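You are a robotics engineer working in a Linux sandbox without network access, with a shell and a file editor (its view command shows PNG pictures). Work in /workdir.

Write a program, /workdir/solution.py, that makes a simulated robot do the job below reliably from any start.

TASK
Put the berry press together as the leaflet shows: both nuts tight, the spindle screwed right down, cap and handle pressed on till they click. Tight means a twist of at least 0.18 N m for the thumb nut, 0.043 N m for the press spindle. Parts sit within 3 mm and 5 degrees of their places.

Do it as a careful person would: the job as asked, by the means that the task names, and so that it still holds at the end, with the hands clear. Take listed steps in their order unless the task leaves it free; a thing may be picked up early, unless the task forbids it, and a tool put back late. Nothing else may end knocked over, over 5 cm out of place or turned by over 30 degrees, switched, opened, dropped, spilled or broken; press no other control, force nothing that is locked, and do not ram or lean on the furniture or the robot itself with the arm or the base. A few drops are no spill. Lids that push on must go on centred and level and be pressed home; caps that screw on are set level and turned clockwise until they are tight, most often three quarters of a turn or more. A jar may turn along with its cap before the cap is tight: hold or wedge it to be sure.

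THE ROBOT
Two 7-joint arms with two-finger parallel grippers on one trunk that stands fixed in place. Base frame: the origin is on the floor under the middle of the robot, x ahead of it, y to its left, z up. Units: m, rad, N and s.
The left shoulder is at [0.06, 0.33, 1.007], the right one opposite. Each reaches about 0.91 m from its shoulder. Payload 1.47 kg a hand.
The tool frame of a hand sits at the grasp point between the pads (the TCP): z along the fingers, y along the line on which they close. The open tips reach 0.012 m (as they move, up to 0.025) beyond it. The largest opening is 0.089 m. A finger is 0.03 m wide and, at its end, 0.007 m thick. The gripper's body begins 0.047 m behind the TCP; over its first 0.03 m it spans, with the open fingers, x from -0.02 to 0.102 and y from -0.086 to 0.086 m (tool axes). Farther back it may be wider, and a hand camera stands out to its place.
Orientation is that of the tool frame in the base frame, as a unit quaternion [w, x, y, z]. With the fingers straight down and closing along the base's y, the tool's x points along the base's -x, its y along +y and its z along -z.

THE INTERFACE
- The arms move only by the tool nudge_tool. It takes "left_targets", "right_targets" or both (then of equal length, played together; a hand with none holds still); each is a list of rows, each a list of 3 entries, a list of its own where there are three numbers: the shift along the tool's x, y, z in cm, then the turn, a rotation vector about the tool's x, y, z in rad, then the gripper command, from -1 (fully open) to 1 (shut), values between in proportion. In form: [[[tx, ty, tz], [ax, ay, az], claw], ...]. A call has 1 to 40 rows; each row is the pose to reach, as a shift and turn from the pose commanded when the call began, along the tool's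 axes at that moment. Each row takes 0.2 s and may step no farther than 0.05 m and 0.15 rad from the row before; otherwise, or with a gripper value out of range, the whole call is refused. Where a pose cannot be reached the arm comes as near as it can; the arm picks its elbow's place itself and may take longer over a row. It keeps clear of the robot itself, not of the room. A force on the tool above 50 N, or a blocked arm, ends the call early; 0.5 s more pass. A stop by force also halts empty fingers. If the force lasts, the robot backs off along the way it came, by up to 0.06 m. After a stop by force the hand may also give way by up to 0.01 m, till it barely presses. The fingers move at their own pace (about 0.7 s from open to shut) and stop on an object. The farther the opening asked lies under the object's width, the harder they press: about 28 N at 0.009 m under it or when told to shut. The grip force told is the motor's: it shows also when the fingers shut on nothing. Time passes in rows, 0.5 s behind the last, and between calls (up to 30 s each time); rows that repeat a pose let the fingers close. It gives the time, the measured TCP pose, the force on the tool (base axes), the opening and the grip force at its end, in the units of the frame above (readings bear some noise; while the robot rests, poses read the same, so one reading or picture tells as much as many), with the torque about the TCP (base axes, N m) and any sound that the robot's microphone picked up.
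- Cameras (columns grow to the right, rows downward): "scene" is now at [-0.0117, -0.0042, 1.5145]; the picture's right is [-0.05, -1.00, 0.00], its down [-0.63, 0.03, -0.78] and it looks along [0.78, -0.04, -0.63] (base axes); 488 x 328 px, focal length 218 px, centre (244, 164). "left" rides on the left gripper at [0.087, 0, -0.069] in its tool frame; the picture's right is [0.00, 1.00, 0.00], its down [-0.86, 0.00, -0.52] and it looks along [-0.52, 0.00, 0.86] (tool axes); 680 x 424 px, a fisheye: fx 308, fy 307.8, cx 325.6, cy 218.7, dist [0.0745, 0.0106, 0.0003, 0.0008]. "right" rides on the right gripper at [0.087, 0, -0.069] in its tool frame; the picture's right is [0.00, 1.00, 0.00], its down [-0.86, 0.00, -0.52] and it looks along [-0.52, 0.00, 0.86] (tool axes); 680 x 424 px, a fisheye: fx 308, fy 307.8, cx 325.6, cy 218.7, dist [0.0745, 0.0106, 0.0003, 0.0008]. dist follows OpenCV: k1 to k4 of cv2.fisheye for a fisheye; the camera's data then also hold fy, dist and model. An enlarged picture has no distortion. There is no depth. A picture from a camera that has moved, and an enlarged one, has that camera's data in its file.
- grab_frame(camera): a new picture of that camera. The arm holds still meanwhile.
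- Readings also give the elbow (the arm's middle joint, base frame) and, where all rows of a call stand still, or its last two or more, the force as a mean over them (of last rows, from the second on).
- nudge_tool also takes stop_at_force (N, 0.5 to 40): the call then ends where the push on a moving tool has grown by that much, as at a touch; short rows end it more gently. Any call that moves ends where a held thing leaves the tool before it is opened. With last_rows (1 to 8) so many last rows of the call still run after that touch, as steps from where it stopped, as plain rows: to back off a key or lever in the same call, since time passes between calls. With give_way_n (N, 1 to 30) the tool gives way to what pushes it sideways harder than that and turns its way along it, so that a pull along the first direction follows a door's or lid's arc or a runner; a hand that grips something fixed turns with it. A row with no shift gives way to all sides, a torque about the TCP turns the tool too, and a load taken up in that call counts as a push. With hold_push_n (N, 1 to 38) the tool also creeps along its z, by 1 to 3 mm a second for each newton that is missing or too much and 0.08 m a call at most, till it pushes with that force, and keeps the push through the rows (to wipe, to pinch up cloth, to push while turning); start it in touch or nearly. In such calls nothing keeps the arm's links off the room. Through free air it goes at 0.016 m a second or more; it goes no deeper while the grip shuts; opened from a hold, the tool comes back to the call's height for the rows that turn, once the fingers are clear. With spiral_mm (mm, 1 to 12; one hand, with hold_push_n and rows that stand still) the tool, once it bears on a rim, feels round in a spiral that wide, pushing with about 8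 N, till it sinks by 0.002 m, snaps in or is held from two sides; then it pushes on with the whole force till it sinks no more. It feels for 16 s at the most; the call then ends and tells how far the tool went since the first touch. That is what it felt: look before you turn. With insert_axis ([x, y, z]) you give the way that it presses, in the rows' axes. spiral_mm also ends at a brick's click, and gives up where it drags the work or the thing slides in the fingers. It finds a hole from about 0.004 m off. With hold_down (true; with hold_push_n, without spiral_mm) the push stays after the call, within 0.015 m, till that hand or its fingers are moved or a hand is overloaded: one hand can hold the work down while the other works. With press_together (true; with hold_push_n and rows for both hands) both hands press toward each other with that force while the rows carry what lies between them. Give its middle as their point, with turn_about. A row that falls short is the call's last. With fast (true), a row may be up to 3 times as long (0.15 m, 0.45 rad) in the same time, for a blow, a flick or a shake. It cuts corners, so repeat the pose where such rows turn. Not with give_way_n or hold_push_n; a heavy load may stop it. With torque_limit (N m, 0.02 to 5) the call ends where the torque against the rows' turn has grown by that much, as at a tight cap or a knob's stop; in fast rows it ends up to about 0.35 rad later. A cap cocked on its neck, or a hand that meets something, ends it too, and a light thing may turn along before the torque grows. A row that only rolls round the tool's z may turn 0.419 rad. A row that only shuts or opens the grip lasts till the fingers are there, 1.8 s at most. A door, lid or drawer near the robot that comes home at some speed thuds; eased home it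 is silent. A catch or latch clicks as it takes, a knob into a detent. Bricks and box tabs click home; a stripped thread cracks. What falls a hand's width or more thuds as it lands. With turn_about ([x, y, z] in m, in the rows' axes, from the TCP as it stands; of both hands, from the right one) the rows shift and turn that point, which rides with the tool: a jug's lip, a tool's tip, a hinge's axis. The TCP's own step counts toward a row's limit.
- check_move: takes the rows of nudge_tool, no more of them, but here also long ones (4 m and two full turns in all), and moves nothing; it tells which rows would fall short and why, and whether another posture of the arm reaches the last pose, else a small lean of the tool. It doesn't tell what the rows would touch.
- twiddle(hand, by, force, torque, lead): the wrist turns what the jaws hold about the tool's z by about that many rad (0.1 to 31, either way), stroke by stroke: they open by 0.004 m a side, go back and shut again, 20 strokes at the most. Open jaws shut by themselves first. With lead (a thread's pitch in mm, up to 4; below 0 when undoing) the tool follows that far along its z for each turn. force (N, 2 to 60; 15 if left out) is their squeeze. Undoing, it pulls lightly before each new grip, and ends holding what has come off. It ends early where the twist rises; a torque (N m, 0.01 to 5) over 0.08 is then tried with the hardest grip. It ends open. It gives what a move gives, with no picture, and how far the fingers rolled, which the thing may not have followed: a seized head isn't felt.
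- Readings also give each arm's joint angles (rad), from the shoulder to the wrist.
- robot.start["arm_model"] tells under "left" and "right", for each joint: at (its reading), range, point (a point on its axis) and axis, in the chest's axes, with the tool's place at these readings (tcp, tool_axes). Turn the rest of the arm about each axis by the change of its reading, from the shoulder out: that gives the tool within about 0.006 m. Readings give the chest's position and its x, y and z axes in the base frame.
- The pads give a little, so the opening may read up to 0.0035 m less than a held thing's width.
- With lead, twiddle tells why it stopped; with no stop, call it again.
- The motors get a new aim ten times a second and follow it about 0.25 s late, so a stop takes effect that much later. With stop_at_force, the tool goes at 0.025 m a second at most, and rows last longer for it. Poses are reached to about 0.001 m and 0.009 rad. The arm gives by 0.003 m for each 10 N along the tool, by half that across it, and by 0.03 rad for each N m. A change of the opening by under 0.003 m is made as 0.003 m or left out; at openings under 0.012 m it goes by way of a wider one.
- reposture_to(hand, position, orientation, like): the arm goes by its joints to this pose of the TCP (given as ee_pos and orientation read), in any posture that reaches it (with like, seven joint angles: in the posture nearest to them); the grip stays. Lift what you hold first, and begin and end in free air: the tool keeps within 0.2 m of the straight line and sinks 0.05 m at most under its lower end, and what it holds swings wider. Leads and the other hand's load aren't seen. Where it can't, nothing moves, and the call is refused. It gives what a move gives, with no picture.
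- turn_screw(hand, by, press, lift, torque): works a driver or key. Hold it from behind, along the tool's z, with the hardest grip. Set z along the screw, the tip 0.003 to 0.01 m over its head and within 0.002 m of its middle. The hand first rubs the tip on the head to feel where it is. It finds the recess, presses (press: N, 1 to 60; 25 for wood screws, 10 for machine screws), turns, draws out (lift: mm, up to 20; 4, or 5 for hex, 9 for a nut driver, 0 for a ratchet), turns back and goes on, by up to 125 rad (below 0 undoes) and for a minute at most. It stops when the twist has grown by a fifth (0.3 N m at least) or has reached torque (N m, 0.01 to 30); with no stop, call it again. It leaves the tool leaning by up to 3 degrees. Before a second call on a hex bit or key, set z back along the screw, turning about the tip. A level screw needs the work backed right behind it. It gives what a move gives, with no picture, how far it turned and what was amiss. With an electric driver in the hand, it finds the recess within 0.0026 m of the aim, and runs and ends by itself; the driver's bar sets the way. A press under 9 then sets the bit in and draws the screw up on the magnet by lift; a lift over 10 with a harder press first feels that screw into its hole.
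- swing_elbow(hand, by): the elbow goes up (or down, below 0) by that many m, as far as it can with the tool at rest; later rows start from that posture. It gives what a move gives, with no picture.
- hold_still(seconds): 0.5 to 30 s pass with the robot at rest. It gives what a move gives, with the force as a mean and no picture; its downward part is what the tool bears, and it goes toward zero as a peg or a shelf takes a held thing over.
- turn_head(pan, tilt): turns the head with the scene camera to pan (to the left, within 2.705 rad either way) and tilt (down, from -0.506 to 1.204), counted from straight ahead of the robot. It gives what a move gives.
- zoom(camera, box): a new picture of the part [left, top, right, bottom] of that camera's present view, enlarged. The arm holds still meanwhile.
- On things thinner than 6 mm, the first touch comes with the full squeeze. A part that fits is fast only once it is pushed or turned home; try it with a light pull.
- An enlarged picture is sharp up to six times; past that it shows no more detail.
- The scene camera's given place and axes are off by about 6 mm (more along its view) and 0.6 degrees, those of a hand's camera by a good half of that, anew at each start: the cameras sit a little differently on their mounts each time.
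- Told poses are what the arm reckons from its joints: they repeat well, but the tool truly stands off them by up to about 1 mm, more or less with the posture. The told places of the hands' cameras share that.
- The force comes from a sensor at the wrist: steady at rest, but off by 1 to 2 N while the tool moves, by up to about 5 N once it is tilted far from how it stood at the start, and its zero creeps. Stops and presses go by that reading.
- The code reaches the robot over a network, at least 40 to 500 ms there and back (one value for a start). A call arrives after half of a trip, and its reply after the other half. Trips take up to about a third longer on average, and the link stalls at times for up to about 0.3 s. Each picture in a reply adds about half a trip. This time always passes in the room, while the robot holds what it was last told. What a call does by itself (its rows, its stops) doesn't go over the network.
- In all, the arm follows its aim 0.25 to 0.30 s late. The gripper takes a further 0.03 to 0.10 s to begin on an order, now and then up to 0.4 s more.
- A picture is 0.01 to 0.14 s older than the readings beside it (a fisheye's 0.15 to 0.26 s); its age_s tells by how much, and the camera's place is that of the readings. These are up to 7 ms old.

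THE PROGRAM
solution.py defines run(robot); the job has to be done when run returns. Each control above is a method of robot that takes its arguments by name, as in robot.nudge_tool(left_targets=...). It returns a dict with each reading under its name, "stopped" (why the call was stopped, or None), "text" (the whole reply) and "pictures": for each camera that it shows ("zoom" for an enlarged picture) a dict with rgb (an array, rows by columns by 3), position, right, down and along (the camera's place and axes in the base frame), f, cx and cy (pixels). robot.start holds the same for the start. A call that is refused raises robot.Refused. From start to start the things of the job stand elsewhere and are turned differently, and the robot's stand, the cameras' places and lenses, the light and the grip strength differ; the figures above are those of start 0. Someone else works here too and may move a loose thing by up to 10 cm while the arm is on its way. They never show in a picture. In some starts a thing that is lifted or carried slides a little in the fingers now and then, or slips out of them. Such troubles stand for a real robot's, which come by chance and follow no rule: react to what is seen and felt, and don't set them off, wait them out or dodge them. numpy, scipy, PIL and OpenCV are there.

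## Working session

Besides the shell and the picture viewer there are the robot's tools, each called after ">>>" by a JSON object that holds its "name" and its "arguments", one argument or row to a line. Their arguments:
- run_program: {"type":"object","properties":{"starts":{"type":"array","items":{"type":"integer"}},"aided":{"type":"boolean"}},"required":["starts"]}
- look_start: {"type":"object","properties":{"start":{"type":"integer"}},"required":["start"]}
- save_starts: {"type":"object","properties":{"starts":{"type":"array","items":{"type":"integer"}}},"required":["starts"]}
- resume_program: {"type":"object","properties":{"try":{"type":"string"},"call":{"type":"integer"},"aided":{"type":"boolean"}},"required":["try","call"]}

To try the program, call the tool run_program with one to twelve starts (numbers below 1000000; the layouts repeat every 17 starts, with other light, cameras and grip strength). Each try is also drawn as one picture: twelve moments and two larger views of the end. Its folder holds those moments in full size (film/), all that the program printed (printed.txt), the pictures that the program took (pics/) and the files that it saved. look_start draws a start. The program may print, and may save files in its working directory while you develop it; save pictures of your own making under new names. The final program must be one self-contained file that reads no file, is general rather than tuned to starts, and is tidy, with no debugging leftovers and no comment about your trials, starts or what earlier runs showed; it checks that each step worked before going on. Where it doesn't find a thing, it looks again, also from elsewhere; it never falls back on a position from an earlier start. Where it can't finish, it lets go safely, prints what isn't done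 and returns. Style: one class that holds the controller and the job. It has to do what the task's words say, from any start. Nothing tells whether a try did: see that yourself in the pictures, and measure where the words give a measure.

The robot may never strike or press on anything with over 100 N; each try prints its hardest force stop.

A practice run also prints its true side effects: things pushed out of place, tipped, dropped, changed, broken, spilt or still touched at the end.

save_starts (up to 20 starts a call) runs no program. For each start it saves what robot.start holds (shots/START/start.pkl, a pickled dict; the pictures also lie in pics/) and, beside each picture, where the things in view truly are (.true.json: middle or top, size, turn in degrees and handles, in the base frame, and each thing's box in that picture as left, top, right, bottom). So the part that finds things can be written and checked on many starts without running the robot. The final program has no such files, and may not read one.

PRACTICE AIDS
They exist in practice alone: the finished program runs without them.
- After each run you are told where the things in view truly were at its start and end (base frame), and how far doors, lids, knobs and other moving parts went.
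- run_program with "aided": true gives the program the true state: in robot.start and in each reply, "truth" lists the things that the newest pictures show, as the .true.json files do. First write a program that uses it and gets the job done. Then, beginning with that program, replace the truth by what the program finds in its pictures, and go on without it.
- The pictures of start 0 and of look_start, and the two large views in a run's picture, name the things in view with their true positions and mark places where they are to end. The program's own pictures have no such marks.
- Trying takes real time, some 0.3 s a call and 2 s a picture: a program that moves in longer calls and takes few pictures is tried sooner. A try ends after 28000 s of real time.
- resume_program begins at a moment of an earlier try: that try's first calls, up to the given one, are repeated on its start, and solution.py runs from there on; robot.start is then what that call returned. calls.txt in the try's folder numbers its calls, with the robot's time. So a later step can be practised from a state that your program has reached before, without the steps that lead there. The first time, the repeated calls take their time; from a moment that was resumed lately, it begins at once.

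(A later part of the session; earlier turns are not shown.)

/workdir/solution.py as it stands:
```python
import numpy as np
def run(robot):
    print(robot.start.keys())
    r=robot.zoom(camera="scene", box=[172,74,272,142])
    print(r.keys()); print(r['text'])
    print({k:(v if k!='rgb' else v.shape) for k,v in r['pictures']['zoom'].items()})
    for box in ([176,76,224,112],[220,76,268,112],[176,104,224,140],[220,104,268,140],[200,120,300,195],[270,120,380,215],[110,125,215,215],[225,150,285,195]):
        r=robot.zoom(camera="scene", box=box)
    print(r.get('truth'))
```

View /workdir/runs/003_start1/film.png

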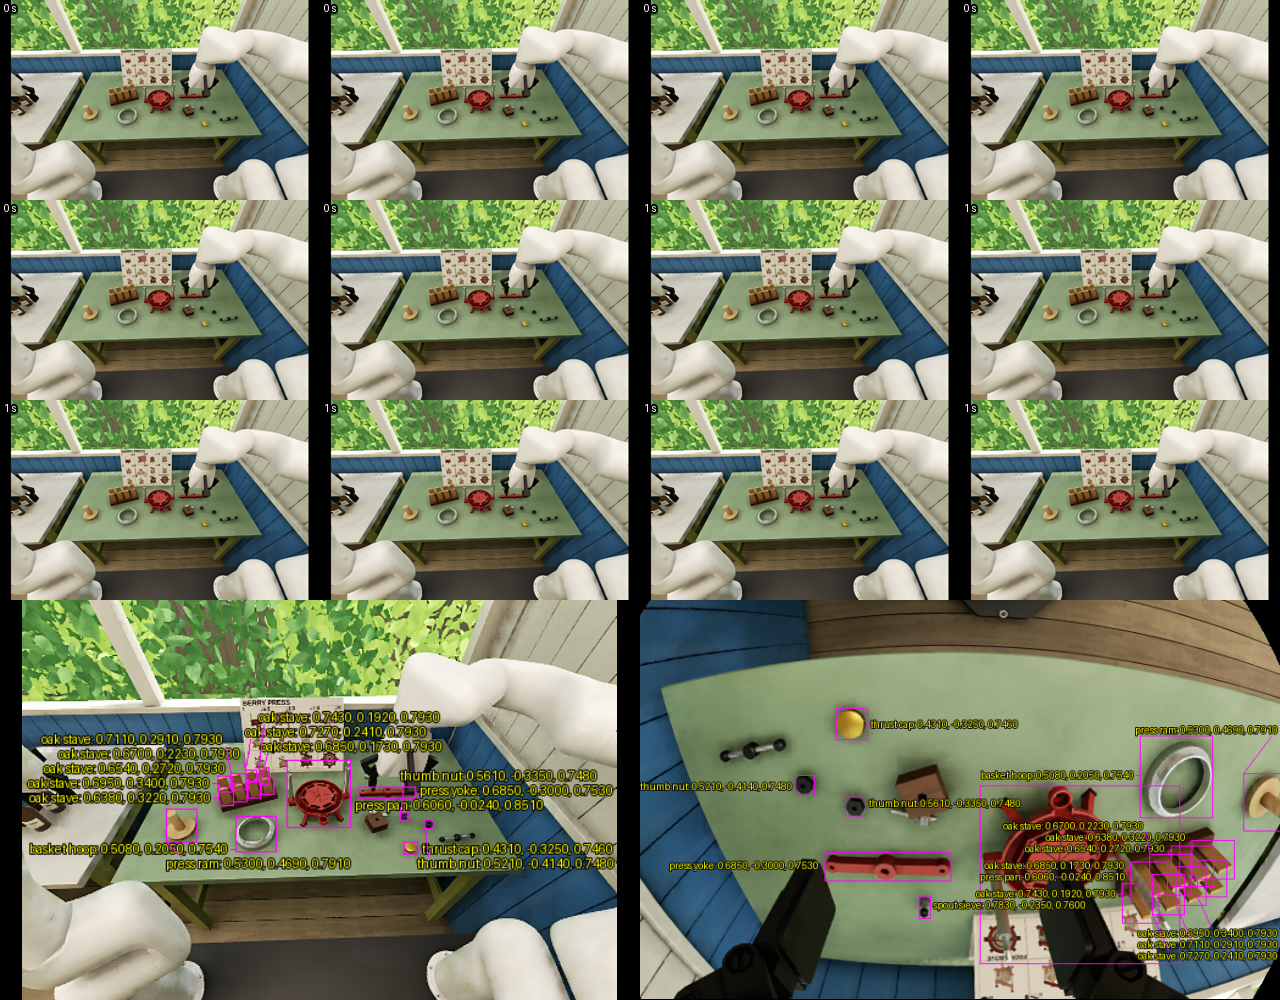

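```bash
cd /workdir; mkdir -p tools v; cat > tools/mont.py <<'E'
import sys
from PIL import Image
# mont.py out cols scale files...
out,cols,scale=sys.argv[1],int(sys.argv[2]),float(sys.argv[3])
ims=[Image.open(f).convert('RGB') for f in sys.argv[4:]]
ims=[i.resize((int(i.width*scale),int(i.height*scale)),Image.LANCZOS) for i in ims]
w=max(i.width for i in ims);h=max(i.height for i in ims)
rows=(len(ims)+cols-1)//cols
M=Image.new('RGB',(w*cols,h*rows))
for k,i in enumerate(ims): M.paste(i,((k%cols)*w,(k//cols)*h))
M.save(out)
E
P=runs/003_start1/pics; python3 tools/mont.py v/a.png 2 1.6 $P/00[2-5]_zoom.png;python3 tools/mont.py v/b.png 2 1.6 $P/00[6-9]_zoom.png; python3 tools/mont.py v/c.png 1 2.5 $P/001_zoom.png
```

```text
(no output)
```

View /workdir/v/c.png

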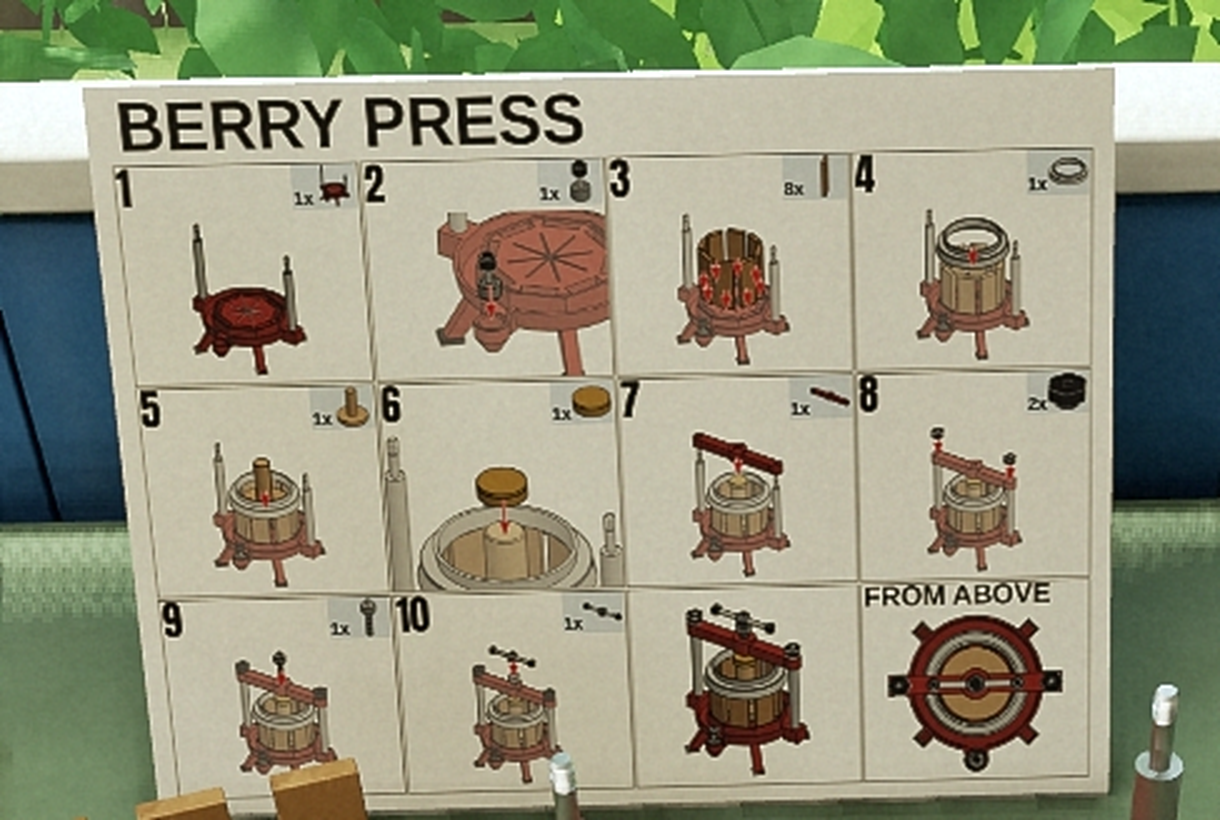

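View /workdir/v/b.png

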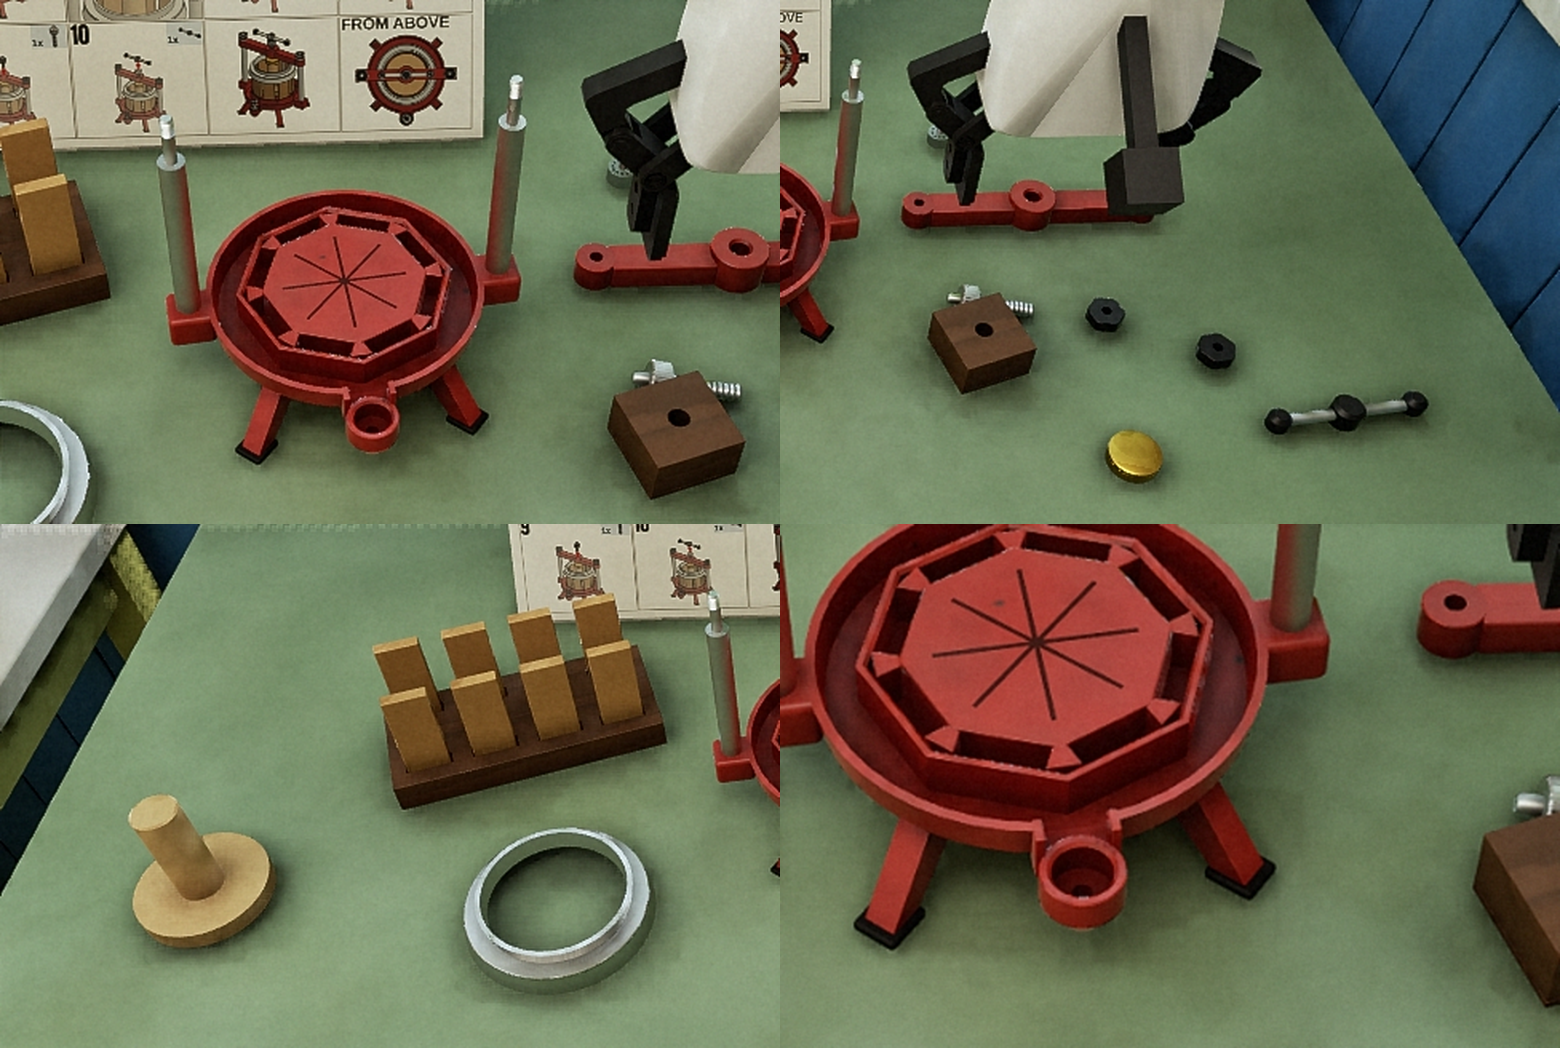

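View /workdir/v/a.png

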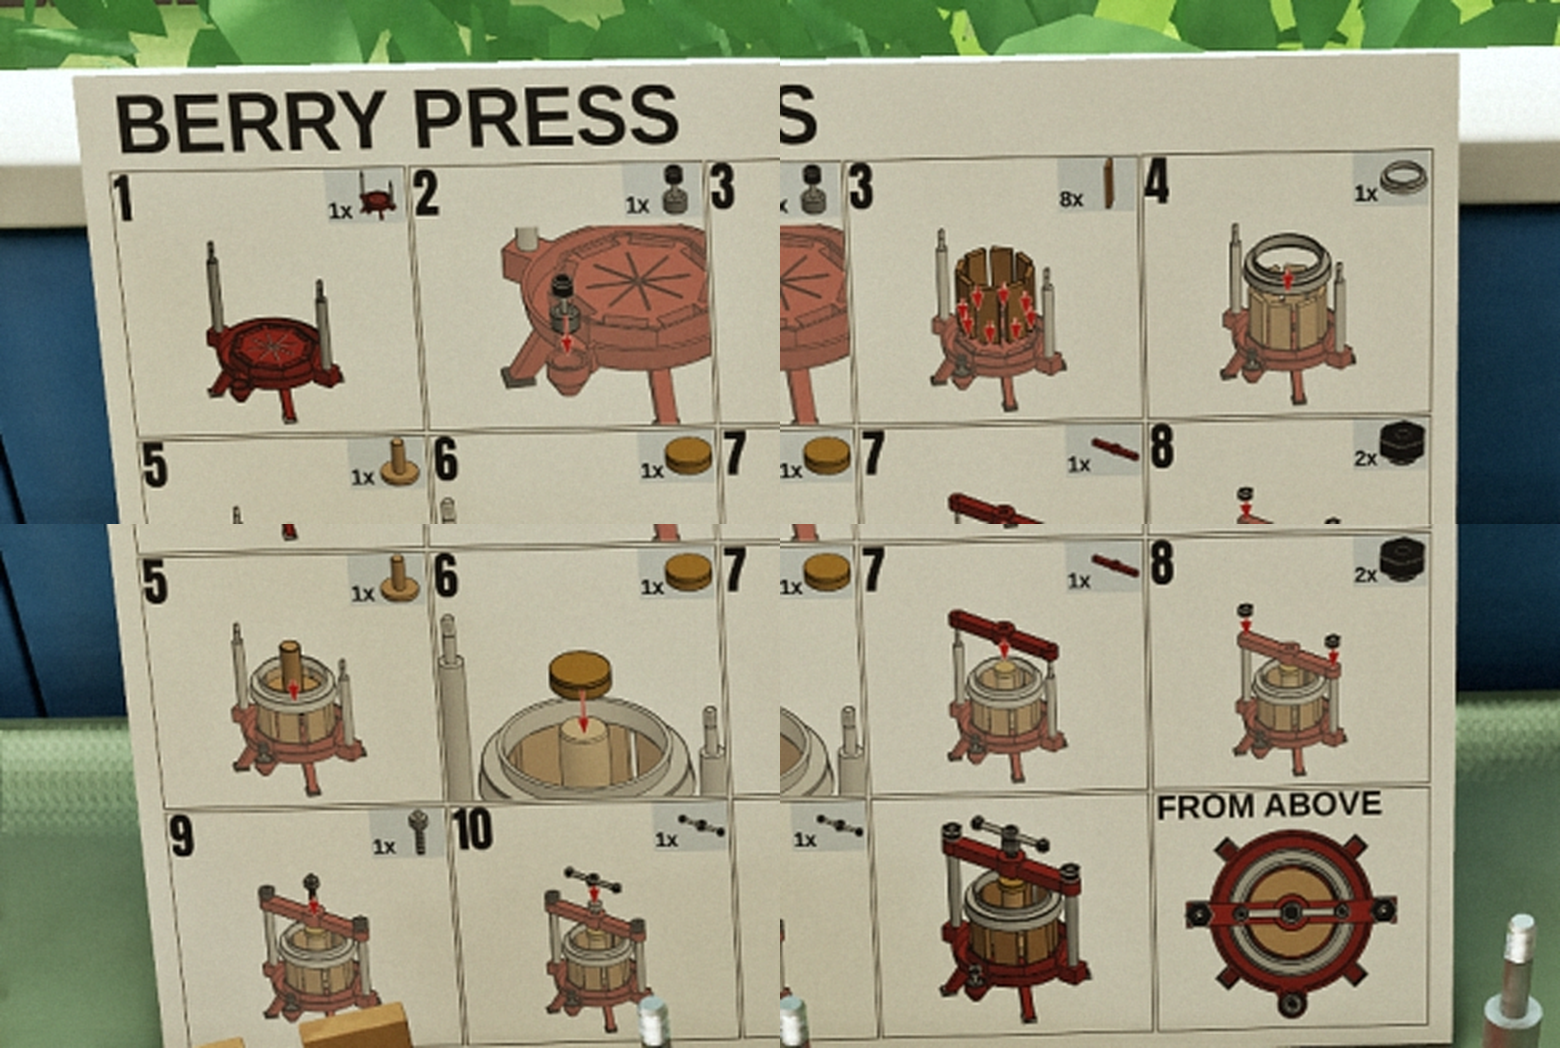

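```bash
cd /workdir; python3 - <<'E'
import pickle
from PIL import Image, ImageDraw
ims=[]
for s in range(17):
    st=pickle.load(open(f'shots/{s}/start.pkl','rb'))
    im=Image.fromarray(st['pictures']['scene']['rgb']); ImageDraw.Draw(im).text((5,5),str(s),fill=(255,0,0))
    ims.append(im)
    print(s,st['left_ee_pos'],st['right_ee_pos'],st['head pan, tilt'],st['chest position'],st['pictures']['scene']['f'],st['pictures']['right']['f'],st['pictures']['right']['cx'],st['pictures']['right']['cy'],st['pictures']['right']['rgb'].shape,st['pictures']['scene']['rgb'].shape)
for n,rng in enumerate([range(0,9),range(9,17)]):
    M=Image.new('RGB',(488*3,328*3))
    for k,s in enumerate(rng): M.paste(ims[s],((k%3)*488,(k//3)*328))
    M.save(f'v/all{n}.png')
E
```

```text
0 [0.3179, 0.6363, 1.0477] [0.368, -0.1361, 1.0908] [-0.045, 0.675] [-0.0, -0.0001, 1.0069] 218.5 308.0 325.6 218.7 (424, 680, 3) (328, 488, 3)
1 [0.4471, 0.6705, 1.0089] [0.4192, -0.1954, 1.0603] [-0.031, 0.831] [0.0, -0.0002, 1.0072] 209.7 308.0 325.6 218.7 (424, 680, 3) (328, 488, 3)
2 [0.3243, 0.6309, 1.1139] [0.3748, -0.1137, 1.1137] [0.075, 0.848] [0.0002, -0.0001, 1.0069] 210.6 308.0 325.6 218.7 (424, 680, 3) (328, 488, 3)
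3 [0.3213, 0.6341, 1.0355] [0.375, -0.1133, 1.1256] [0.204, 0.876] [0.0002, 0.0001, 1.007] 191.1 308.0 325.6 218.7 (424, 680, 3) (328, 488, 3)
4 [0.3304, 0.6255, 1.0437] [0.3608, -0.1531, 1.1128] [0.159, 0.843] [-0.0, 0.0, 1.0071] 215.3 308.0 325.6 218.7 (424, 680, 3) (328, 488, 3)
5 [0.4472, 0.6711, 1.0323] [0.4084, -0.218, 1.1006] [-0.017, 0.796] [-0.0001, -0.0001, 1.0072] 210.0 308.0 325.6 218.7 (424, 680, 3) (328, 488, 3)
6 [0.373, 0.1197, 1.1378] [0.4214, -0.1924, 1.0698] [0.113, 0.878] [0.0001, -0.0001, 1.0071] 190.1 308.0 325.6 218.7 (424, 680, 3) (328, 488, 3)
7 [0.4455, 0.1254, 1.0537] [0.3942, -0.2437, 1.0567] [-0.051, 0.871] [0.0001, 0.0, 1.0071] 217.1 308.0 325.6 218.7 (424, 680, 3) (328, 488, 3)
8 [0.4514, 0.1046, 1.0518] [0.4069, -0.2211, 1.0656] [-0.037, 0.871] [-0.0002, -0.0, 1.0069] 195.0 308.0 325.6 218.7 (424, 680, 3) (328, 488, 3)
9 [0.4174, 0.1983, 1.0842] [0.4512, -0.1019, 1.0462] [0.18, 0.874] [-0.0001, 0.0, 1.007] 241.0 308.0 325.6 218.7 (424, 680, 3) (328, 488, 3)
10 [0.4106, 0.2146, 1.0831] [0.3774, -0.1044, 1.0882] [0.061, 0.859] [0.0, 0.0, 1.0071] 214.6 308.0 325.6 218.7 (424, 680, 3) (328, 488, 3)
11 [0.3374, 0.6186, 1.0432] [0.4388, -0.1465, 1.0295] [0.138, 0.855] [-0.0001, -0.0, 1.0068] 209.4 308.0 325.6 218.7 (424, 680, 3) (328, 488, 3)
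12 [0.4584, 0.6582, 1.0654] [0.4076, -0.2175, 1.092] [-0.037, 0.827] [-0.0002, 0.0001, 1.007] 204.2 308.0 325.6 218.7 (424, 680, 3) (328, 488, 3)
13 [0.3426, 0.6139, 1.1238] [0.3755, -0.1106, 1.1164] [0.058, 0.888] [-0.0001, -0.0, 1.0069] 251.3 308.0 325.6 218.7 (424, 680, 3) (328, 488, 3)
14 [0.3368, 0.6204, 1.1231] [0.4477, -0.116, 1.0393] [-0.065, 0.675] [-0.0, 0.0, 1.0069] 224.9 308.0 325.6 218.7 (424, 680, 3) (328, 488, 3)
15 [0.3524, 0.6038, 1.0844] [0.4356, -0.1568, 1.0528] [-0.028, 0.831] [-0.0, 0.0001, 1.007] 245.1 308.0 325.6 218.7 (424, 680, 3) (328, 488, 3)
16 [0.372, 0.1225, 1.1356] [0.4054, -0.2232, 1.0614] [-0.033, 0.86] [-0.0002, -0.0002, 1.007] 192.6 308.0 325.6 218.7 (424, 680, 3) (328, 488, 3)
```

View /workdir/v/all0.png

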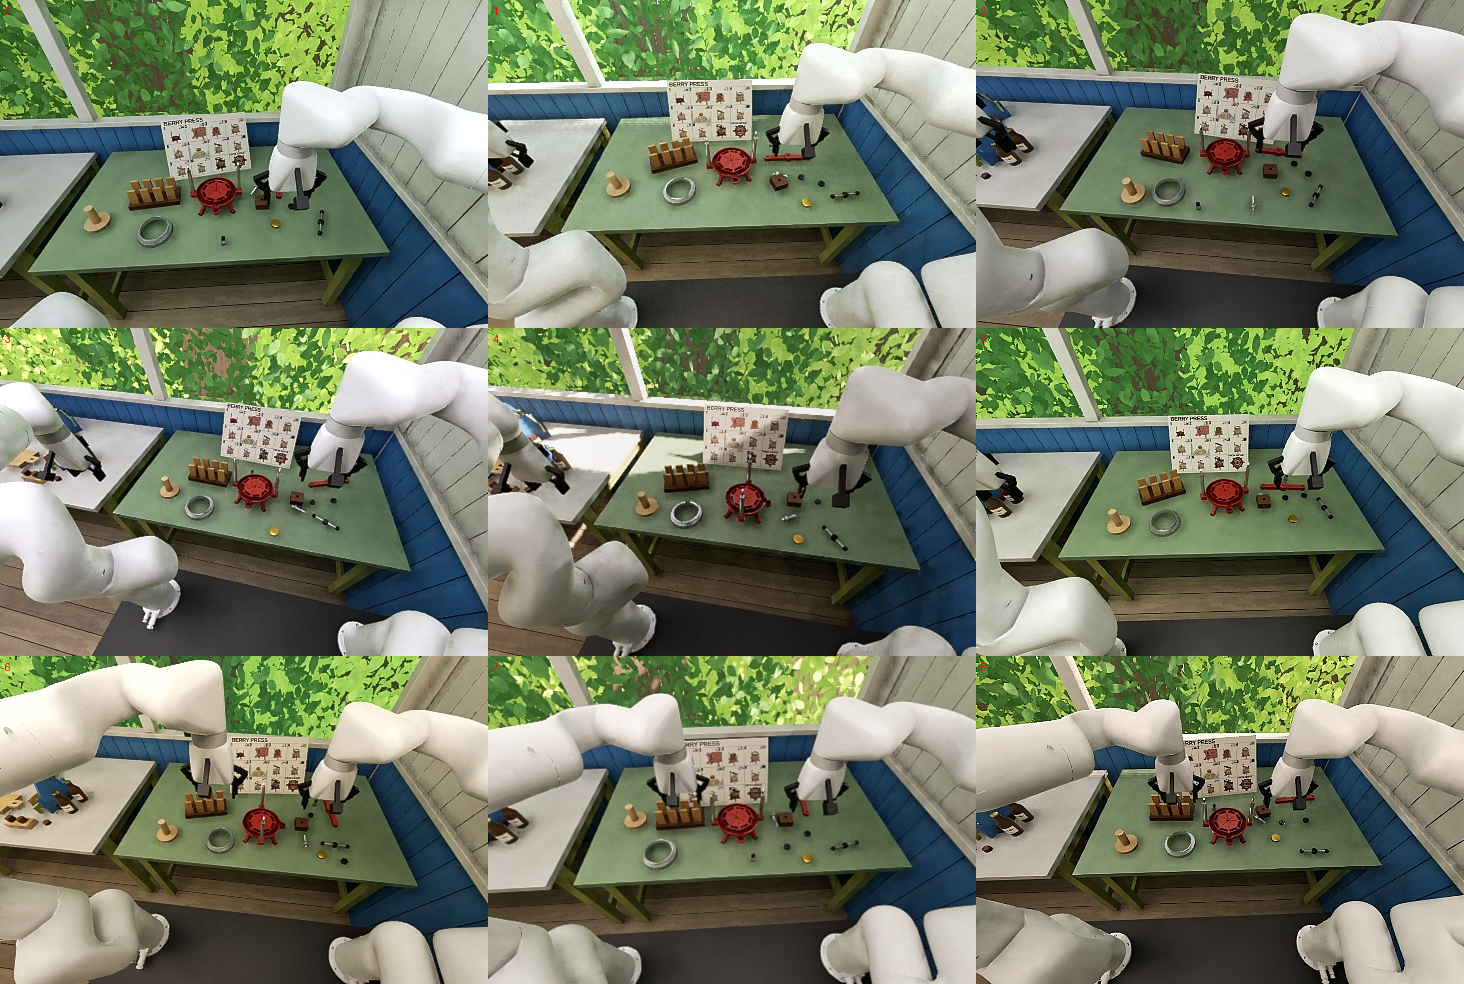

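View /workdir/v/all1.png

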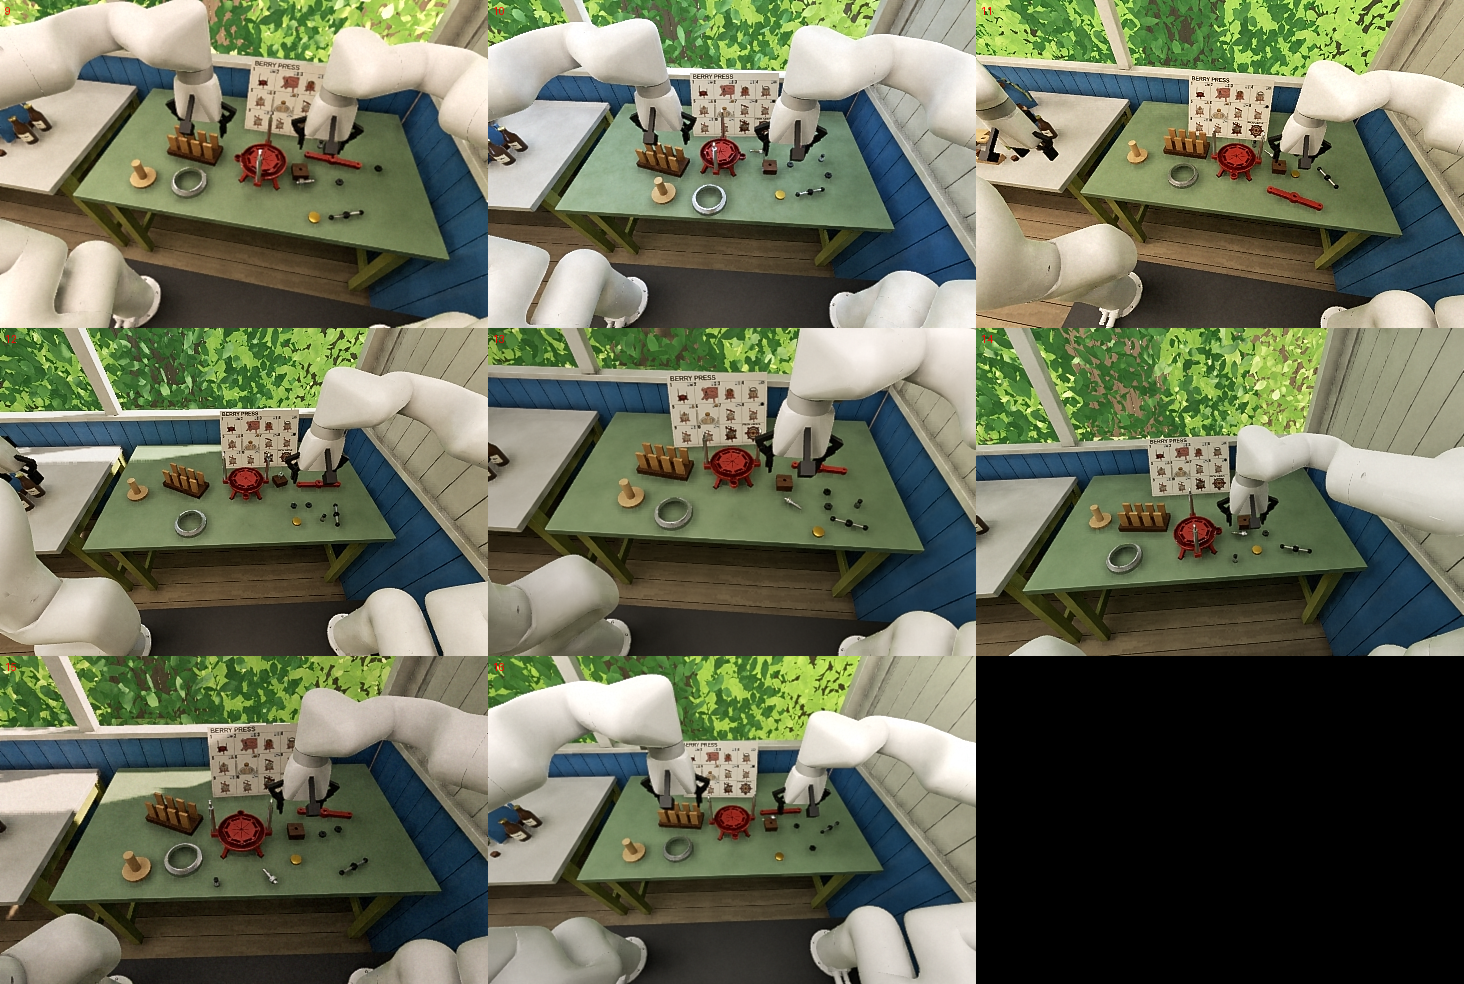

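```bash
cd /workdir; cat > tools/kin0.py <<'E'
import pickle, numpy as np
from scipy.spatial.transform import Rotation as Rot
np.set_printoptions(precision=4,suppress=True)
def zero_model(m):
    P=np.array(m['point']);A=np.array(m['axis']);A/=np.linalg.norm(A,axis=1)[:,None];tcp=np.array(m['tcp']);R=np.array(m['tool_axes']).T
    for i in range(7):
        Q=Rot.from_rotvec(-A[i]*m['at'][i]).as_matrix()
        P[i+1:]=(P[i+1:]-P[i])@Q.T+P[i];A[i+1:]=A[i+1:]@Q.T;tcp=Q@(tcp-P[i])+P[i];R=Q@R
    return P,A,tcp,R
for s in (0,6):
  st=pickle.load(open(f'shots/{s}/start.pkl','rb'))
  for h in('left','right'):
    P,A,t,R=zero_model(st['arm_model'][h]);print(h);print(np.c_[P,A]);print(t);print(R)
E
python3 tools/kin0.py
```

```text
left
[[ 0.06    0.33    0.      0.      0.     -1.    ]
 [ 0.06    0.33    0.     -0.      1.      0.    ]
 [ 0.06    0.3299  0.293   0.      0.0001 -1.    ]
 [ 0.1125  0.33    0.293   0.      1.      0.    ]
 [ 0.035   0.33    0.6355  0.0001  0.0001 -1.    ]
 [ 0.035   0.33    0.6355  0.0001  1.      0.0001]
 [-0.041   0.3299  0.7324  0.0001  0.0001 -1.    ]]
[-0.041   0.3299  0.8822]
[[-1.     -0.0001 -0.0001]
 [ 0.0001 -1.     -0.0001]
 [-0.0001 -0.0001  1.    ]]
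right
[[ 0.06   -0.33    0.      0.      0.      1.    ]
 [ 0.06   -0.33    0.     -0.0001  1.      0.    ]
 [ 0.06   -0.33    0.2931  0.     -0.      1.    ]
 [ 0.1125 -0.33    0.293   0.      1.      0.    ]
 [ 0.0351 -0.33    0.6356  0.0001 -0.      1.    ]
 [ 0.0351 -0.33    0.6356 -0.      1.      0.    ]
 [-0.0409 -0.33    0.7326  0.0001 -0.0001  1.    ]]
[-0.0409 -0.3299  0.8824]
[[-1.      0.0002  0.0001]
 [-0.0002 -1.     -0.0001]
 [ 0.0001 -0.0001  1.    ]]
left
[[ 0.06    0.33    0.      0.      0.     -1.    ]
 [ 0.06    0.33    0.     -0.0001  1.      0.    ]
 [ 0.06    0.33    0.293   0.     -0.     -1.    ]
 [ 0.1125  0.3299  0.293  -0.      1.     -0.    ]
 [ 0.035   0.33    0.6356  0.0001 -0.     -1.    ]
 [ 0.035   0.33    0.6356 -0.0001  1.     -0.    ]
 [-0.041   0.33    0.7326  0.0001  0.0001 -1.    ]]
[-0.041   0.3299  0.8824]
[[-1.      0.0001 -0.0001]
 [-0.0001 -1.     -0.0001]
 [-0.0001 -0.0001  1.    ]]
right
[[ 0.06   -0.33    0.      0.      0.      1.    ]
 [ 0.06   -0.33    0.      0.0001  1.      0.    ]
 [ 0.06   -0.3301  0.293  -0.     -0.      1.    ]
 [ 0.1125 -0.3301  0.293   0.      1.      0.0001]
 [ 0.0349 -0.3301  0.6354 -0.0001 -0.0001  1.    ]
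 [ 0.0349 -0.3301  0.6354 -0.0001  1.      0.0001]
 [-0.0411 -0.3301  0.7325 -0.0001 -0.0002  1.    ]]
[-0.0411 -0.3301  0.8823]
[[-1.      0.     -0.0001]
 [-0.     -1.     -0.0002]
 [-0.0001 -0.0002  1.    ]]
```

```bash
cd /workdir; mkdir -p dev; cat > dev/base0.py <<'E'
import numpy as np, json, time
from scipy.spatial.transform import Rotation as Rot
np.set_printoptions(precision=4,suppress=True,linewidth=200)
SH={'left':np.array([0.06,0.33,1.007]),'right':np.array([0.06,-0.33,1.007])}
def rz(a): return Rot.from_rotvec([0,0,a]).as_matrix()
DOWN=np.diag([1.,-1.,-1.])
def tool_R(yaw,tilt=(0,0)):
    # tilt: horizontal vector, direction in which the fingers lean, length = angle
    return Rot.from_rotvec([tilt[1],-tilt[0],0]).as_matrix()@rz(yaw)@DOWN
def wrap(a): return (a+np.pi)%(2*np.pi)-np.pi
def split(R):
    z=R[:,2]; ang=np.arccos(np.clip(-z[2],-1,1)); n=np.hypot(z[0],z[1])
    tilt=z[:2]/n*ang if n>1e-9 else np.zeros(2)
    Q=Rot.from_rotvec([tilt[1],-tilt[0],0]).as_matrix().T@R
    return np.arctan2(Q[1,0],Q[0,0]),tilt
class B:
    def __init__(s,robot):
        s.r=robot; s.st=dict(robot.start); s.claw={h:(-1. if s.st[h+'_opening']>0.085 else 1.) for h in SH}; s.n=0
    def call(s,name,**k):
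        t=time.time(); r=getattr(s.r,name)(**k); s.st.update(r); s.n+=1; s.dt=time.time()-t; return r
    def pose(s,h):
        q=s.st[h+'_orientation']; return np.array(s.st[h+'_ee_pos'],float),Rot.from_quat([q[1],q[2],q[3],q[0]]).as_matrix()
    def yaw(s,h):
        p,R=s.pose(h); y,t=split(R); q7=s.st[h+'_joint angles'][6]; d=p-SH[h]
        est=np.arctan2(d[1],d[0])+(q7 if h=='left' else -q7)
        return est+wrap(y-est),t
    def go(s,h,pos=None,yaw=None,tilt=None,claw=None,step=0.045,astep=0.14,hold=1,**kw):
        p0,R0=s.pose(h); y0,t0=s.yaw(h)
        pos=p0 if pos is None else np.array(pos,float); yaw=y0 if yaw is None else yaw; tilt=t0 if tilt is None else np.array(tilt,float)
        if claw is not None: s.claw[h]=claw
        n=int(max(1,np.ceil(np.linalg.norm(pos-p0)/step),np.ceil((abs(yaw-y0)+np.linalg.norm(tilt-t0))/astep)))
        P=[(p0+(pos-p0)*i/n,tool_R(y0+(yaw-y0)*i/n,t0+(tilt-t0)*i/n)) for i in range(1,n+1)]
        P+=[P[-1]]*hold
        while P:
            part,P=P[:40],P[40:]
            rows=[[list(map(float,R0.T@(p-p0)*100)),list(map(float,Rot.from_matrix(R0.T@R).as_rotvec())),float(s.claw[h])] for p,R in part]
            r=s.call('nudge_tool',**{h+'_targets':rows},**kw)
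            p0,R0=part[-1]
            if r['stopped']: print('stopped',r['stopped']); break
        p,R=s.pose(h)
        print(s.n,h,'go',pos,round(yaw,3),tilt,'err',(p-pos)*1000,Rot.from_matrix(R@tool_R(yaw,tilt).T).as_rotvec(),'q',np.array(s.st[h+'_joint angles']),'F',s.st[h+'_ft_force'],'op',s.st[h+'_opening'],'t',s.st['t'],'dt %.1f'%s.dt,list(r.get('pictures',{})))
        return r
    def fish(s,h,X):
        p,R=s.pose(h); c=p+R@np.array([0.087,0,-0.069]); a=np.array([-0.5165,0,0.8563]); 
        C=R@np.array([[0,1,0],[-a[2],0,a[0]],a]).T
        v=C.T@(np.array(X)-c); r=np.hypot(v[0],v[1]); th=np.arctan2(r,v[2]); thd=th*(1+0.0745*th**2+0.0106*th**4+0.0003*th**6+0.0008*th**8)
        return np.array([325.6,218.7])+308*thd*v[:2]/max(r,1e-9),np.linalg.norm(v)
    def shot(s,h,X,rad,tag=''):
        uv,d=s.fish(h,X); hh=max(308*np.arctan(rad/d),424/12); hw=hh*680/424
        box=[max(0,uv[0]-hw),max(0,uv[1]-hh),min(680,uv[0]+hw),min(424,uv[1]+hh)]
        r=s.call('zoom',camera=h,box=[int(round(b)) for b in box])
        p=r['pictures']['zoom']
        print(s.n,'SHOT',tag,h,np.array(box).round(),r['text'],p['f'],p['cx'],p['cy'],p['rgb'].shape,'dt %.1f'%s.dt)
        s.log(h,tag)
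        return p
    def log(s,h,tag):
        open('shots.jsonl','a').write(json.dumps(dict(n=s.n,hand=h,tag=tag,pos=list(s.st[h+'_ee_pos']),quat=list(s.st[h+'_orientation']),opening=s.st[h+'_opening'],q=list(s.st[h+'_joint angles'])))+'\n')
    def view(s,h,X,yaw,d,ang=0.54,tilt=(0,0)):
        # put the camera so that X lies at distance d, ang from the tool's z
        R=tool_R(yaw,tilt); c=np.array(X)-R@np.array([-np.sin(ang),0,np.cos(ang)])*d
        return s.go(h,c-R@np.array([0.087,0,-0.069]),yaw,tilt)
E
cat > dev/e1.py <<'E'
def run(robot):
    b=B(robot)
    print(b.yaw('left'),b.yaw('right'))
    r=b.call('check_move',right_targets=[[[-40,0,25],[0,0,0],-1]]); print(r['text'])
    pan=np.array([0.615,-0.022,0.80])
    r=b.go('right',[0.55,-0.05,1.08]); print(r['text'])
    for yaw in (3.1,2.2,1.3,0.4,-0.5,-1.4,-2.2):
        b.go('right',[0.56,-0.03,1.03],yaw,(0,0))
        b.call('grab_frame',camera='right'); b.log('right','frame'); print('dt',b.dt)
        b.shot('right',pan,0.13,'pan')
E
cat dev/base0.py dev/e1.py > solution.py
```

```text
(no output)
```

>>> {"name": "run_program", "arguments": {
  "starts": [1]
}}

```text
start 1: the program ran to its end; ended at 18 s after 23 calls; force stops 0; side effects: none; picture: runs/004_start1/film.png
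truly, at the start (base frame, m): press pan middle [0.606, -0.024, 0.851], turned -82.0 degrees; spout sieve middle [0.783, -0.235, 0.76], turned 136.0 degrees; oak stave middle [0.638, 0.322, 0.793], turned -72.0 degrees; oak stave middle [0.654, 0.272, 0.793], turned -72.0 degrees; oak stave middle [0.67, 0.223, 0.793], turned -72.0 degrees; oak stave middle [0.685, 0.173, 0.793], turned -72.0 degrees; oak stave middle [0.695, 0.34, 0.793], turned -72.0 degrees; oak stave middle [0.711, 0.291, 0.793], turned -72.0 degrees; oak stave middle [0.727, 0.241, 0.793], turned -72.0 degrees; oak stave middle [0.743, 0.192, 0.793], turned -72.0 degrees; basket hoop middle [0.508, 0.205, 0.754], turned -85.0 degrees; press ram middle [0.53, 0.469, 0.791], turned -126.0 degrees; press yoke middle [0.685, -0.3, 0.753], turned -90.0 degrees; thrust cap middle [0.431, -0.325, 0.746], turned 106.0 degrees; thumb nut middle [0.521, -0.414, 0.748], turned 98.0 degrees; thumb nut middle [0.561, -0.335, 0.748], turned -101.0 degrees
truly, at the end (base frame, m): press pan middle [0.606, -0.024, 0.851], turned -82.0 degrees; spout sieve middle [0.783, -0.235, 0.76], turned 136.0 degrees; oak stave middle [0.638, 0.322, 0.793], turned -72.0 degrees; oak stave middle [0.654, 0.272, 0.793], turned -72.0 degrees; oak stave middle [0.67, 0.223, 0.793], turned -72.0 degrees; oak stave middle [0.685, 0.173, 0.793], turned -72.0 degrees; oak stave middle [0.695, 0.34, 0.793], turned -72.0 degrees; oak stave middle [0.711, 0.291, 0.793], turned -72.0 degrees; oak stave middle [0.727, 0.241, 0.793], turned -72.0 degrees; oak stave middle [0.743, 0.192, 0.793], turned -72.0 degrees; basket hoop middle [0.508, 0.205, 0.754], turned -85.0 degrees; press ram middle [0.53, 0.469, 0.791], turned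 -126.0 degrees; press yoke middle [0.685, -0.3, 0.753], turned -90.0 degrees; thrust cap middle [0.431, -0.325, 0.746], turned 106.0 degrees; thumb nut middle [0.521, -0.414, 0.748], turned 98.0 degrees; thumb nut middle [0.561, -0.335, 0.748], turned -101.0 degrees
.283, -0.175]
chest position: [0.0, -0.0002, 1.0072]
chest axes: [[1.0, 0.0001, 0.0], [-0.0001, 1.0, 0.0], [0.0, 0.0, 1.0]]
head pan, tilt: [-0.031, 0.831]
3 right go [ 0.56 -0.03  1.03] 3.1 [0. 0.] err [-0.3 -0.1 -0.5] [ 0.0001  0.006  -0.0044] q [ 1.246  0.572 -1.025  1.347  0.485  1.487 -2.84 ] F [0.2, 0.1, 0.0] op 0.0888 t 3.3 dt 0.9 []
dt 1.0235412120819092
5 SHOT pan right [151.  74. 520. 305.] 1.57 times; it has an f, cx and cy of its own 482.2 317.7 397.6 (680, 680, 3) dt 0.9
6 right go [ 0.56 -0.03  1.03] 2.2 [0. 0.] err [0.4 0.3 0.4] [ 0.0018 -0.0054  0.0009] q [ 1.316  0.639 -1.164  1.347  0.581  1.513 -1.997] F [-0.3, -0.2, -0.3] op 0.0888 t 5.8 dt 1.5 []
dt 1.1264677047729492
8 SHOT pan right [183.  45. 560. 280.] 1.45 times; it has an f, cx and cy of its own 445.7 239.0 450.6 (680, 680, 3) dt 0.9
9 right go [ 0.56 -0.03  1.03] 1.3 [0. 0.] err [-0.3 -0.7 -0.1] [0.     0.     0.0026] q [ 1.361  0.742 -1.319  1.332  0.716  1.583 -1.166] F [0.2, 0.3, 0.1] op 0.0888 t 8.2 dt 1.6 []
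dt 1.0123307704925537
11 SHOT pan right [182.   0. 574. 239.] 1.28 times; it has an f, cx and cy of its own 395.7 226.4 523.9 (680, 680, 3) dt 0.9
12 right go [ 0.56 -0.03  1.03] 0.4 [0. 0.] err [0.1 0.2 0.2] [ 0.0004 -0.002   0.0007] q [ 1.382  0.843 -1.452  1.316  0.841  1.651 -0.319] F [-0.4, 0.1, 0.0] op 0.0888 t 10.8 dt 1.8 []
dt 1.008660078048706
14 SHOT pan right [140.   0. 542. 210.] 1.28 times; it has an f, cx and cy of its own 395.2 306.4 534.3 (680, 680, 3) dt 0.8
15 right go [ 0.56 -0.03  1.03] -0.5 [0. 0.] err [-0.3  0.2 -0.4] [-0.0019  0.0005 -0.003 ] q [ 1.388  0.925 -1.55   1.306  0.937  1.712  0.545] F [-0.1, 0.2, -0.1] op 0.0888 t 13.2 dt 1.5 []
dt 0.9429559707641602
17 SHOT pan right [ 90.   0. 490. 219.] 1.27 times; it has an f, cx and cy of its own 392.7 416.9 533.3 (680, 680, 3) dt 0.9
18 right go [ 0.56 -0.03  1.03] -1.4 [0. 0.] err [0.2 0.2 0.1] [-0.0028 -0.0002  0.0021] q [ 1.379  1.011 -1.651  1.292  1.042  1.784  1.403] F [-0.1, -0.1, 0.2] op 0.0888 t 15.7 dt 1.6 []
dt 0.9425985813140869
20 SHOT pan right [ 78.  18. 463. 258.] 1.35 times; it has an f, cx and cy of its own 414.5 459.5 494.3 (680, 680, 3) dt 0.8
21 right go [ 0.56 -0.03  1.03] -2.2 [0. 0.] err [ 0.  -0.2 -0.3] [ 0.      0.     -0.0036] q [ 1.372  1.065 -1.714  1.29   1.107  1.829  2.187] F [-0.3, -0.3, -0.2] op 0.0888 t 18.0 dt 1.4 []
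dt 0.934931755065918
23 SHOT pan right [101.  58. 475. 291.] 1.49 times; it has an f, cx and cy of its own 460.3 423.0 427.7 (680, 680, 3) dt 0.9
```

```bash
cd /workdir; D=$(ls -d runs/* | tail -1); cat $D/printed.txt | cut -c1-330; ls $D $D/pics; cat $D/pics/004*.json
```

```text
(np.float64(3.1395926542564596), array([-0.002,  0.   ])) (np.float64(3.141592653589793), array([0.   , 0.002]))
right hand would fall short: row 1 (row 1: the arm is stretched; short by 0.06 m and 0.0 rad; no clear posture reaches the last pose from here; it does with the tool turned by [0.0, -0.524, 0.0] rad about the base axes)
2 right go [ 0.55 -0.05  1.08] 3.142 [0.    0.002] err [-0.4 -0.1  0.1] [-0.    -0.002  0.002] q [ 1.244  0.492 -1.038  1.295  0.419  1.578 -2.876] F [-0.1, -0.1, -0.1] op 0.0888 t 2.0 dt 1.4 []
t: 2.0
left_ee_pos: [0.4473, 0.6706, 1.009]
left_orientation: [-0.001, 0.0, 1.0, 0.0]
left_ft_force: [-0.3, -0.1, -0.3]
left_torque: [0.01, -0.05, 0.0]
left_opening: 0.0888
left_grip_force: 0.0
left_joint angles: [-0.517, 0.136, -0.22, 1.759, 0.03, 1.251, 2.398]
left_elbow: [0.1329, 0.3849, 1.2902]
right_ee_pos: [0.5496, -0.0501, 1.0801]
right_orientation: [0.001, -0.001, 1.0, 0.001]
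right_ft_force: [-0.1, -0.1, -0.1]
right_torque: [0.01, -0.02, 0.0]
right_opening: 0.0888
right_grip_force: 0.0
right_joint angles: [1.244, 0.492, -1.038, 1.295, 0.419, 1.578, -2.876]
right_elbow: [0.155, -0.191, 1.2531]
right joints allow a turn about the tool's z of: [6.283, -0.175]
chest position: [0.0, -0.0002, 1.0072]
chest axes: [[1.0, 0.0001, 0.0], [-0.0001, 1.0, 0.0], [0.0, 0.0, 1.0]]
head pan, tilt: [-0.031, 0.831]
3 right go [ 0.56 -0.03  1.03] 3.1 [0. 0.] err [-0.3 -0.1 -0.5] [ 0.0001  0.006  -0.0044] q [ 1.246  0.572 -1.025  1.347  0.485  1.487 -2.84 ] F [0.2, 0.1, 0.0] op 0.0888 t 3.3 dt 0.9 []
dt 1.0235412120819092
5 SHOT pan right [151.  74. 520. 305.] 1.57 times; it has an f, cx and cy of its own 482.2 317.7 397.6 (680, 680, 3) dt 0.9
6 right go [ 0.56 -0.03  1.03] 2.2 [0. 0.] err [0.4 0.3 0.4] [ 0.0018 -0.0054  0.0009] q [ 1.316  0.639 -1.164  1.347  0.581  1.513 -1.997] F [-0.3, -0.2, -0.3] op 0.0888 t 5.8 dt 1.5 []
dt 1.1264677047729492
8 SHOT pan right [183.  45. 560. 280.] 1.45 times; it has an f, cx and cy of its own 445.7 239.0 450.6 (680, 680, 3) dt 0.9
9 right go [ 0.56 -0.03  1.03] 1.3 [0. 0.] err [-0.3 -0.7 -0.1] [0.     0.     0.0026] q [ 1.361  0.742 -1.319  1.332  0.716  1.583 -1.166] F [0.2, 0.3, 0.1] op 0.0888 t 8.2 dt 1.6 []
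dt 1.0123307704925537
11 SHOT pan right [182.   0. 574. 239.] 1.28 times; it has an f, cx and cy of its own 395.7 226.4 523.9 (680, 680, 3) dt 0.9
12 right go [ 0.56 -0.03  1.03] 0.4 [0. 0.] err [0.1 0.2 0.2] [ 0.0004 -0.002   0.0007] q [ 1.382  0.843 -1.452  1.316  0.841  1.651 -0.319] F [-0.4, 0.1, 0.0] op 0.0888 t 10.8 dt 1.8 []
dt 1.008660078048706
14 SHOT pan right [140.   0. 542. 210.] 1.28 times; it has an f, cx and cy of its own 395.2 306.4 534.3 (680, 680, 3) dt 0.8
15 right go [ 0.56 -0.03  1.03] -0.5 [0. 0.] err [-0.3  0.2 -0.4] [-0.0019  0.0005 -0.003 ] q [ 1.388  0.925 -1.55   1.306  0.937  1.712  0.545] F [-0.1, 0.2, -0.1] op 0.0888 t 13.2 dt 1.5 []
dt 0.9429559707641602
17 SHOT pan right [ 90.   0. 490. 219.] 1.27 times; it has an f, cx and cy of its own 392.7 416.9 533.3 (680, 680, 3) dt 0.9
18 right go [ 0.56 -0.03  1.03] -1.4 [0. 0.] err [0.2 0.2 0.1] [-0.0028 -0.0002  0.0021] q [ 1.379  1.011 -1.651  1.292  1.042  1.784  1.403] F [-0.1, -0.1, 0.2] op 0.0888 t 15.7 dt 1.6 []
dt 0.9425985813140869
20 SHOT pan right [ 78.  18. 463. 258.] 1.35 times; it has an f, cx and cy of its own 414.5 459.5 494.3 (680, 680, 3) dt 0.8
21 right go [ 0.56 -0.03  1.03] -2.2 [0. 0.] err [ 0.  -0.2 -0.3] [ 0.      0.     -0.0036] q [ 1.372  1.065 -1.714  1.29   1.107  1.829  2.187] F [-0.3, -0.3, -0.2] op 0.0888 t 18.0 dt 1.4 []
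dt 0.934931755065918
23 SHOT pan right [101.  58. 475. 291.] 1.49 times; it has an f, cx and cy of its own 460.3 423.0 427.7 (680, 680, 3) dt 0.9
runs/004_start1:
calls.txt
film
film.png
pics
printed.txt
shots.jsonl
solution.py

runs/004_start1/pics:
000_left.json
000_left.png
000_right.json
000_right.png
000_scene.json
000_scene.png
004_right.json
004_right.png
005_zoom.json
005_zoom.png
008_right.json
008_right.png
009_zoom.json
009_zoom.png
011_right.json
011_right.png
012_zoom.json
012_zoom.png
014_right.json
014_right.png
016_zoom.json
016_zoom.png
018_right.json
018_right.png
019_zoom.json
019_zoom.png
021_right.json
021_right.png
022_zoom.json
022_zoom.png
025_right.json
025_right.png
026_zoom.json
026_zoom.png
{"position": [0.4736, -0.0254, 1.099], "right": [0.0465, 0.9989, 0.0014], "down": [0.8576, -0.0406, 0.5126], "along": [0.5121, -0.0227, -0.8586], "f": 308.0, "cx": 325.6, "cy": 218.7, "fy": 307.8, "dist": [0.0745, 0.0106, 0.0003, 0.0008], "model": "fisheye", "age_s": 0.19}
```

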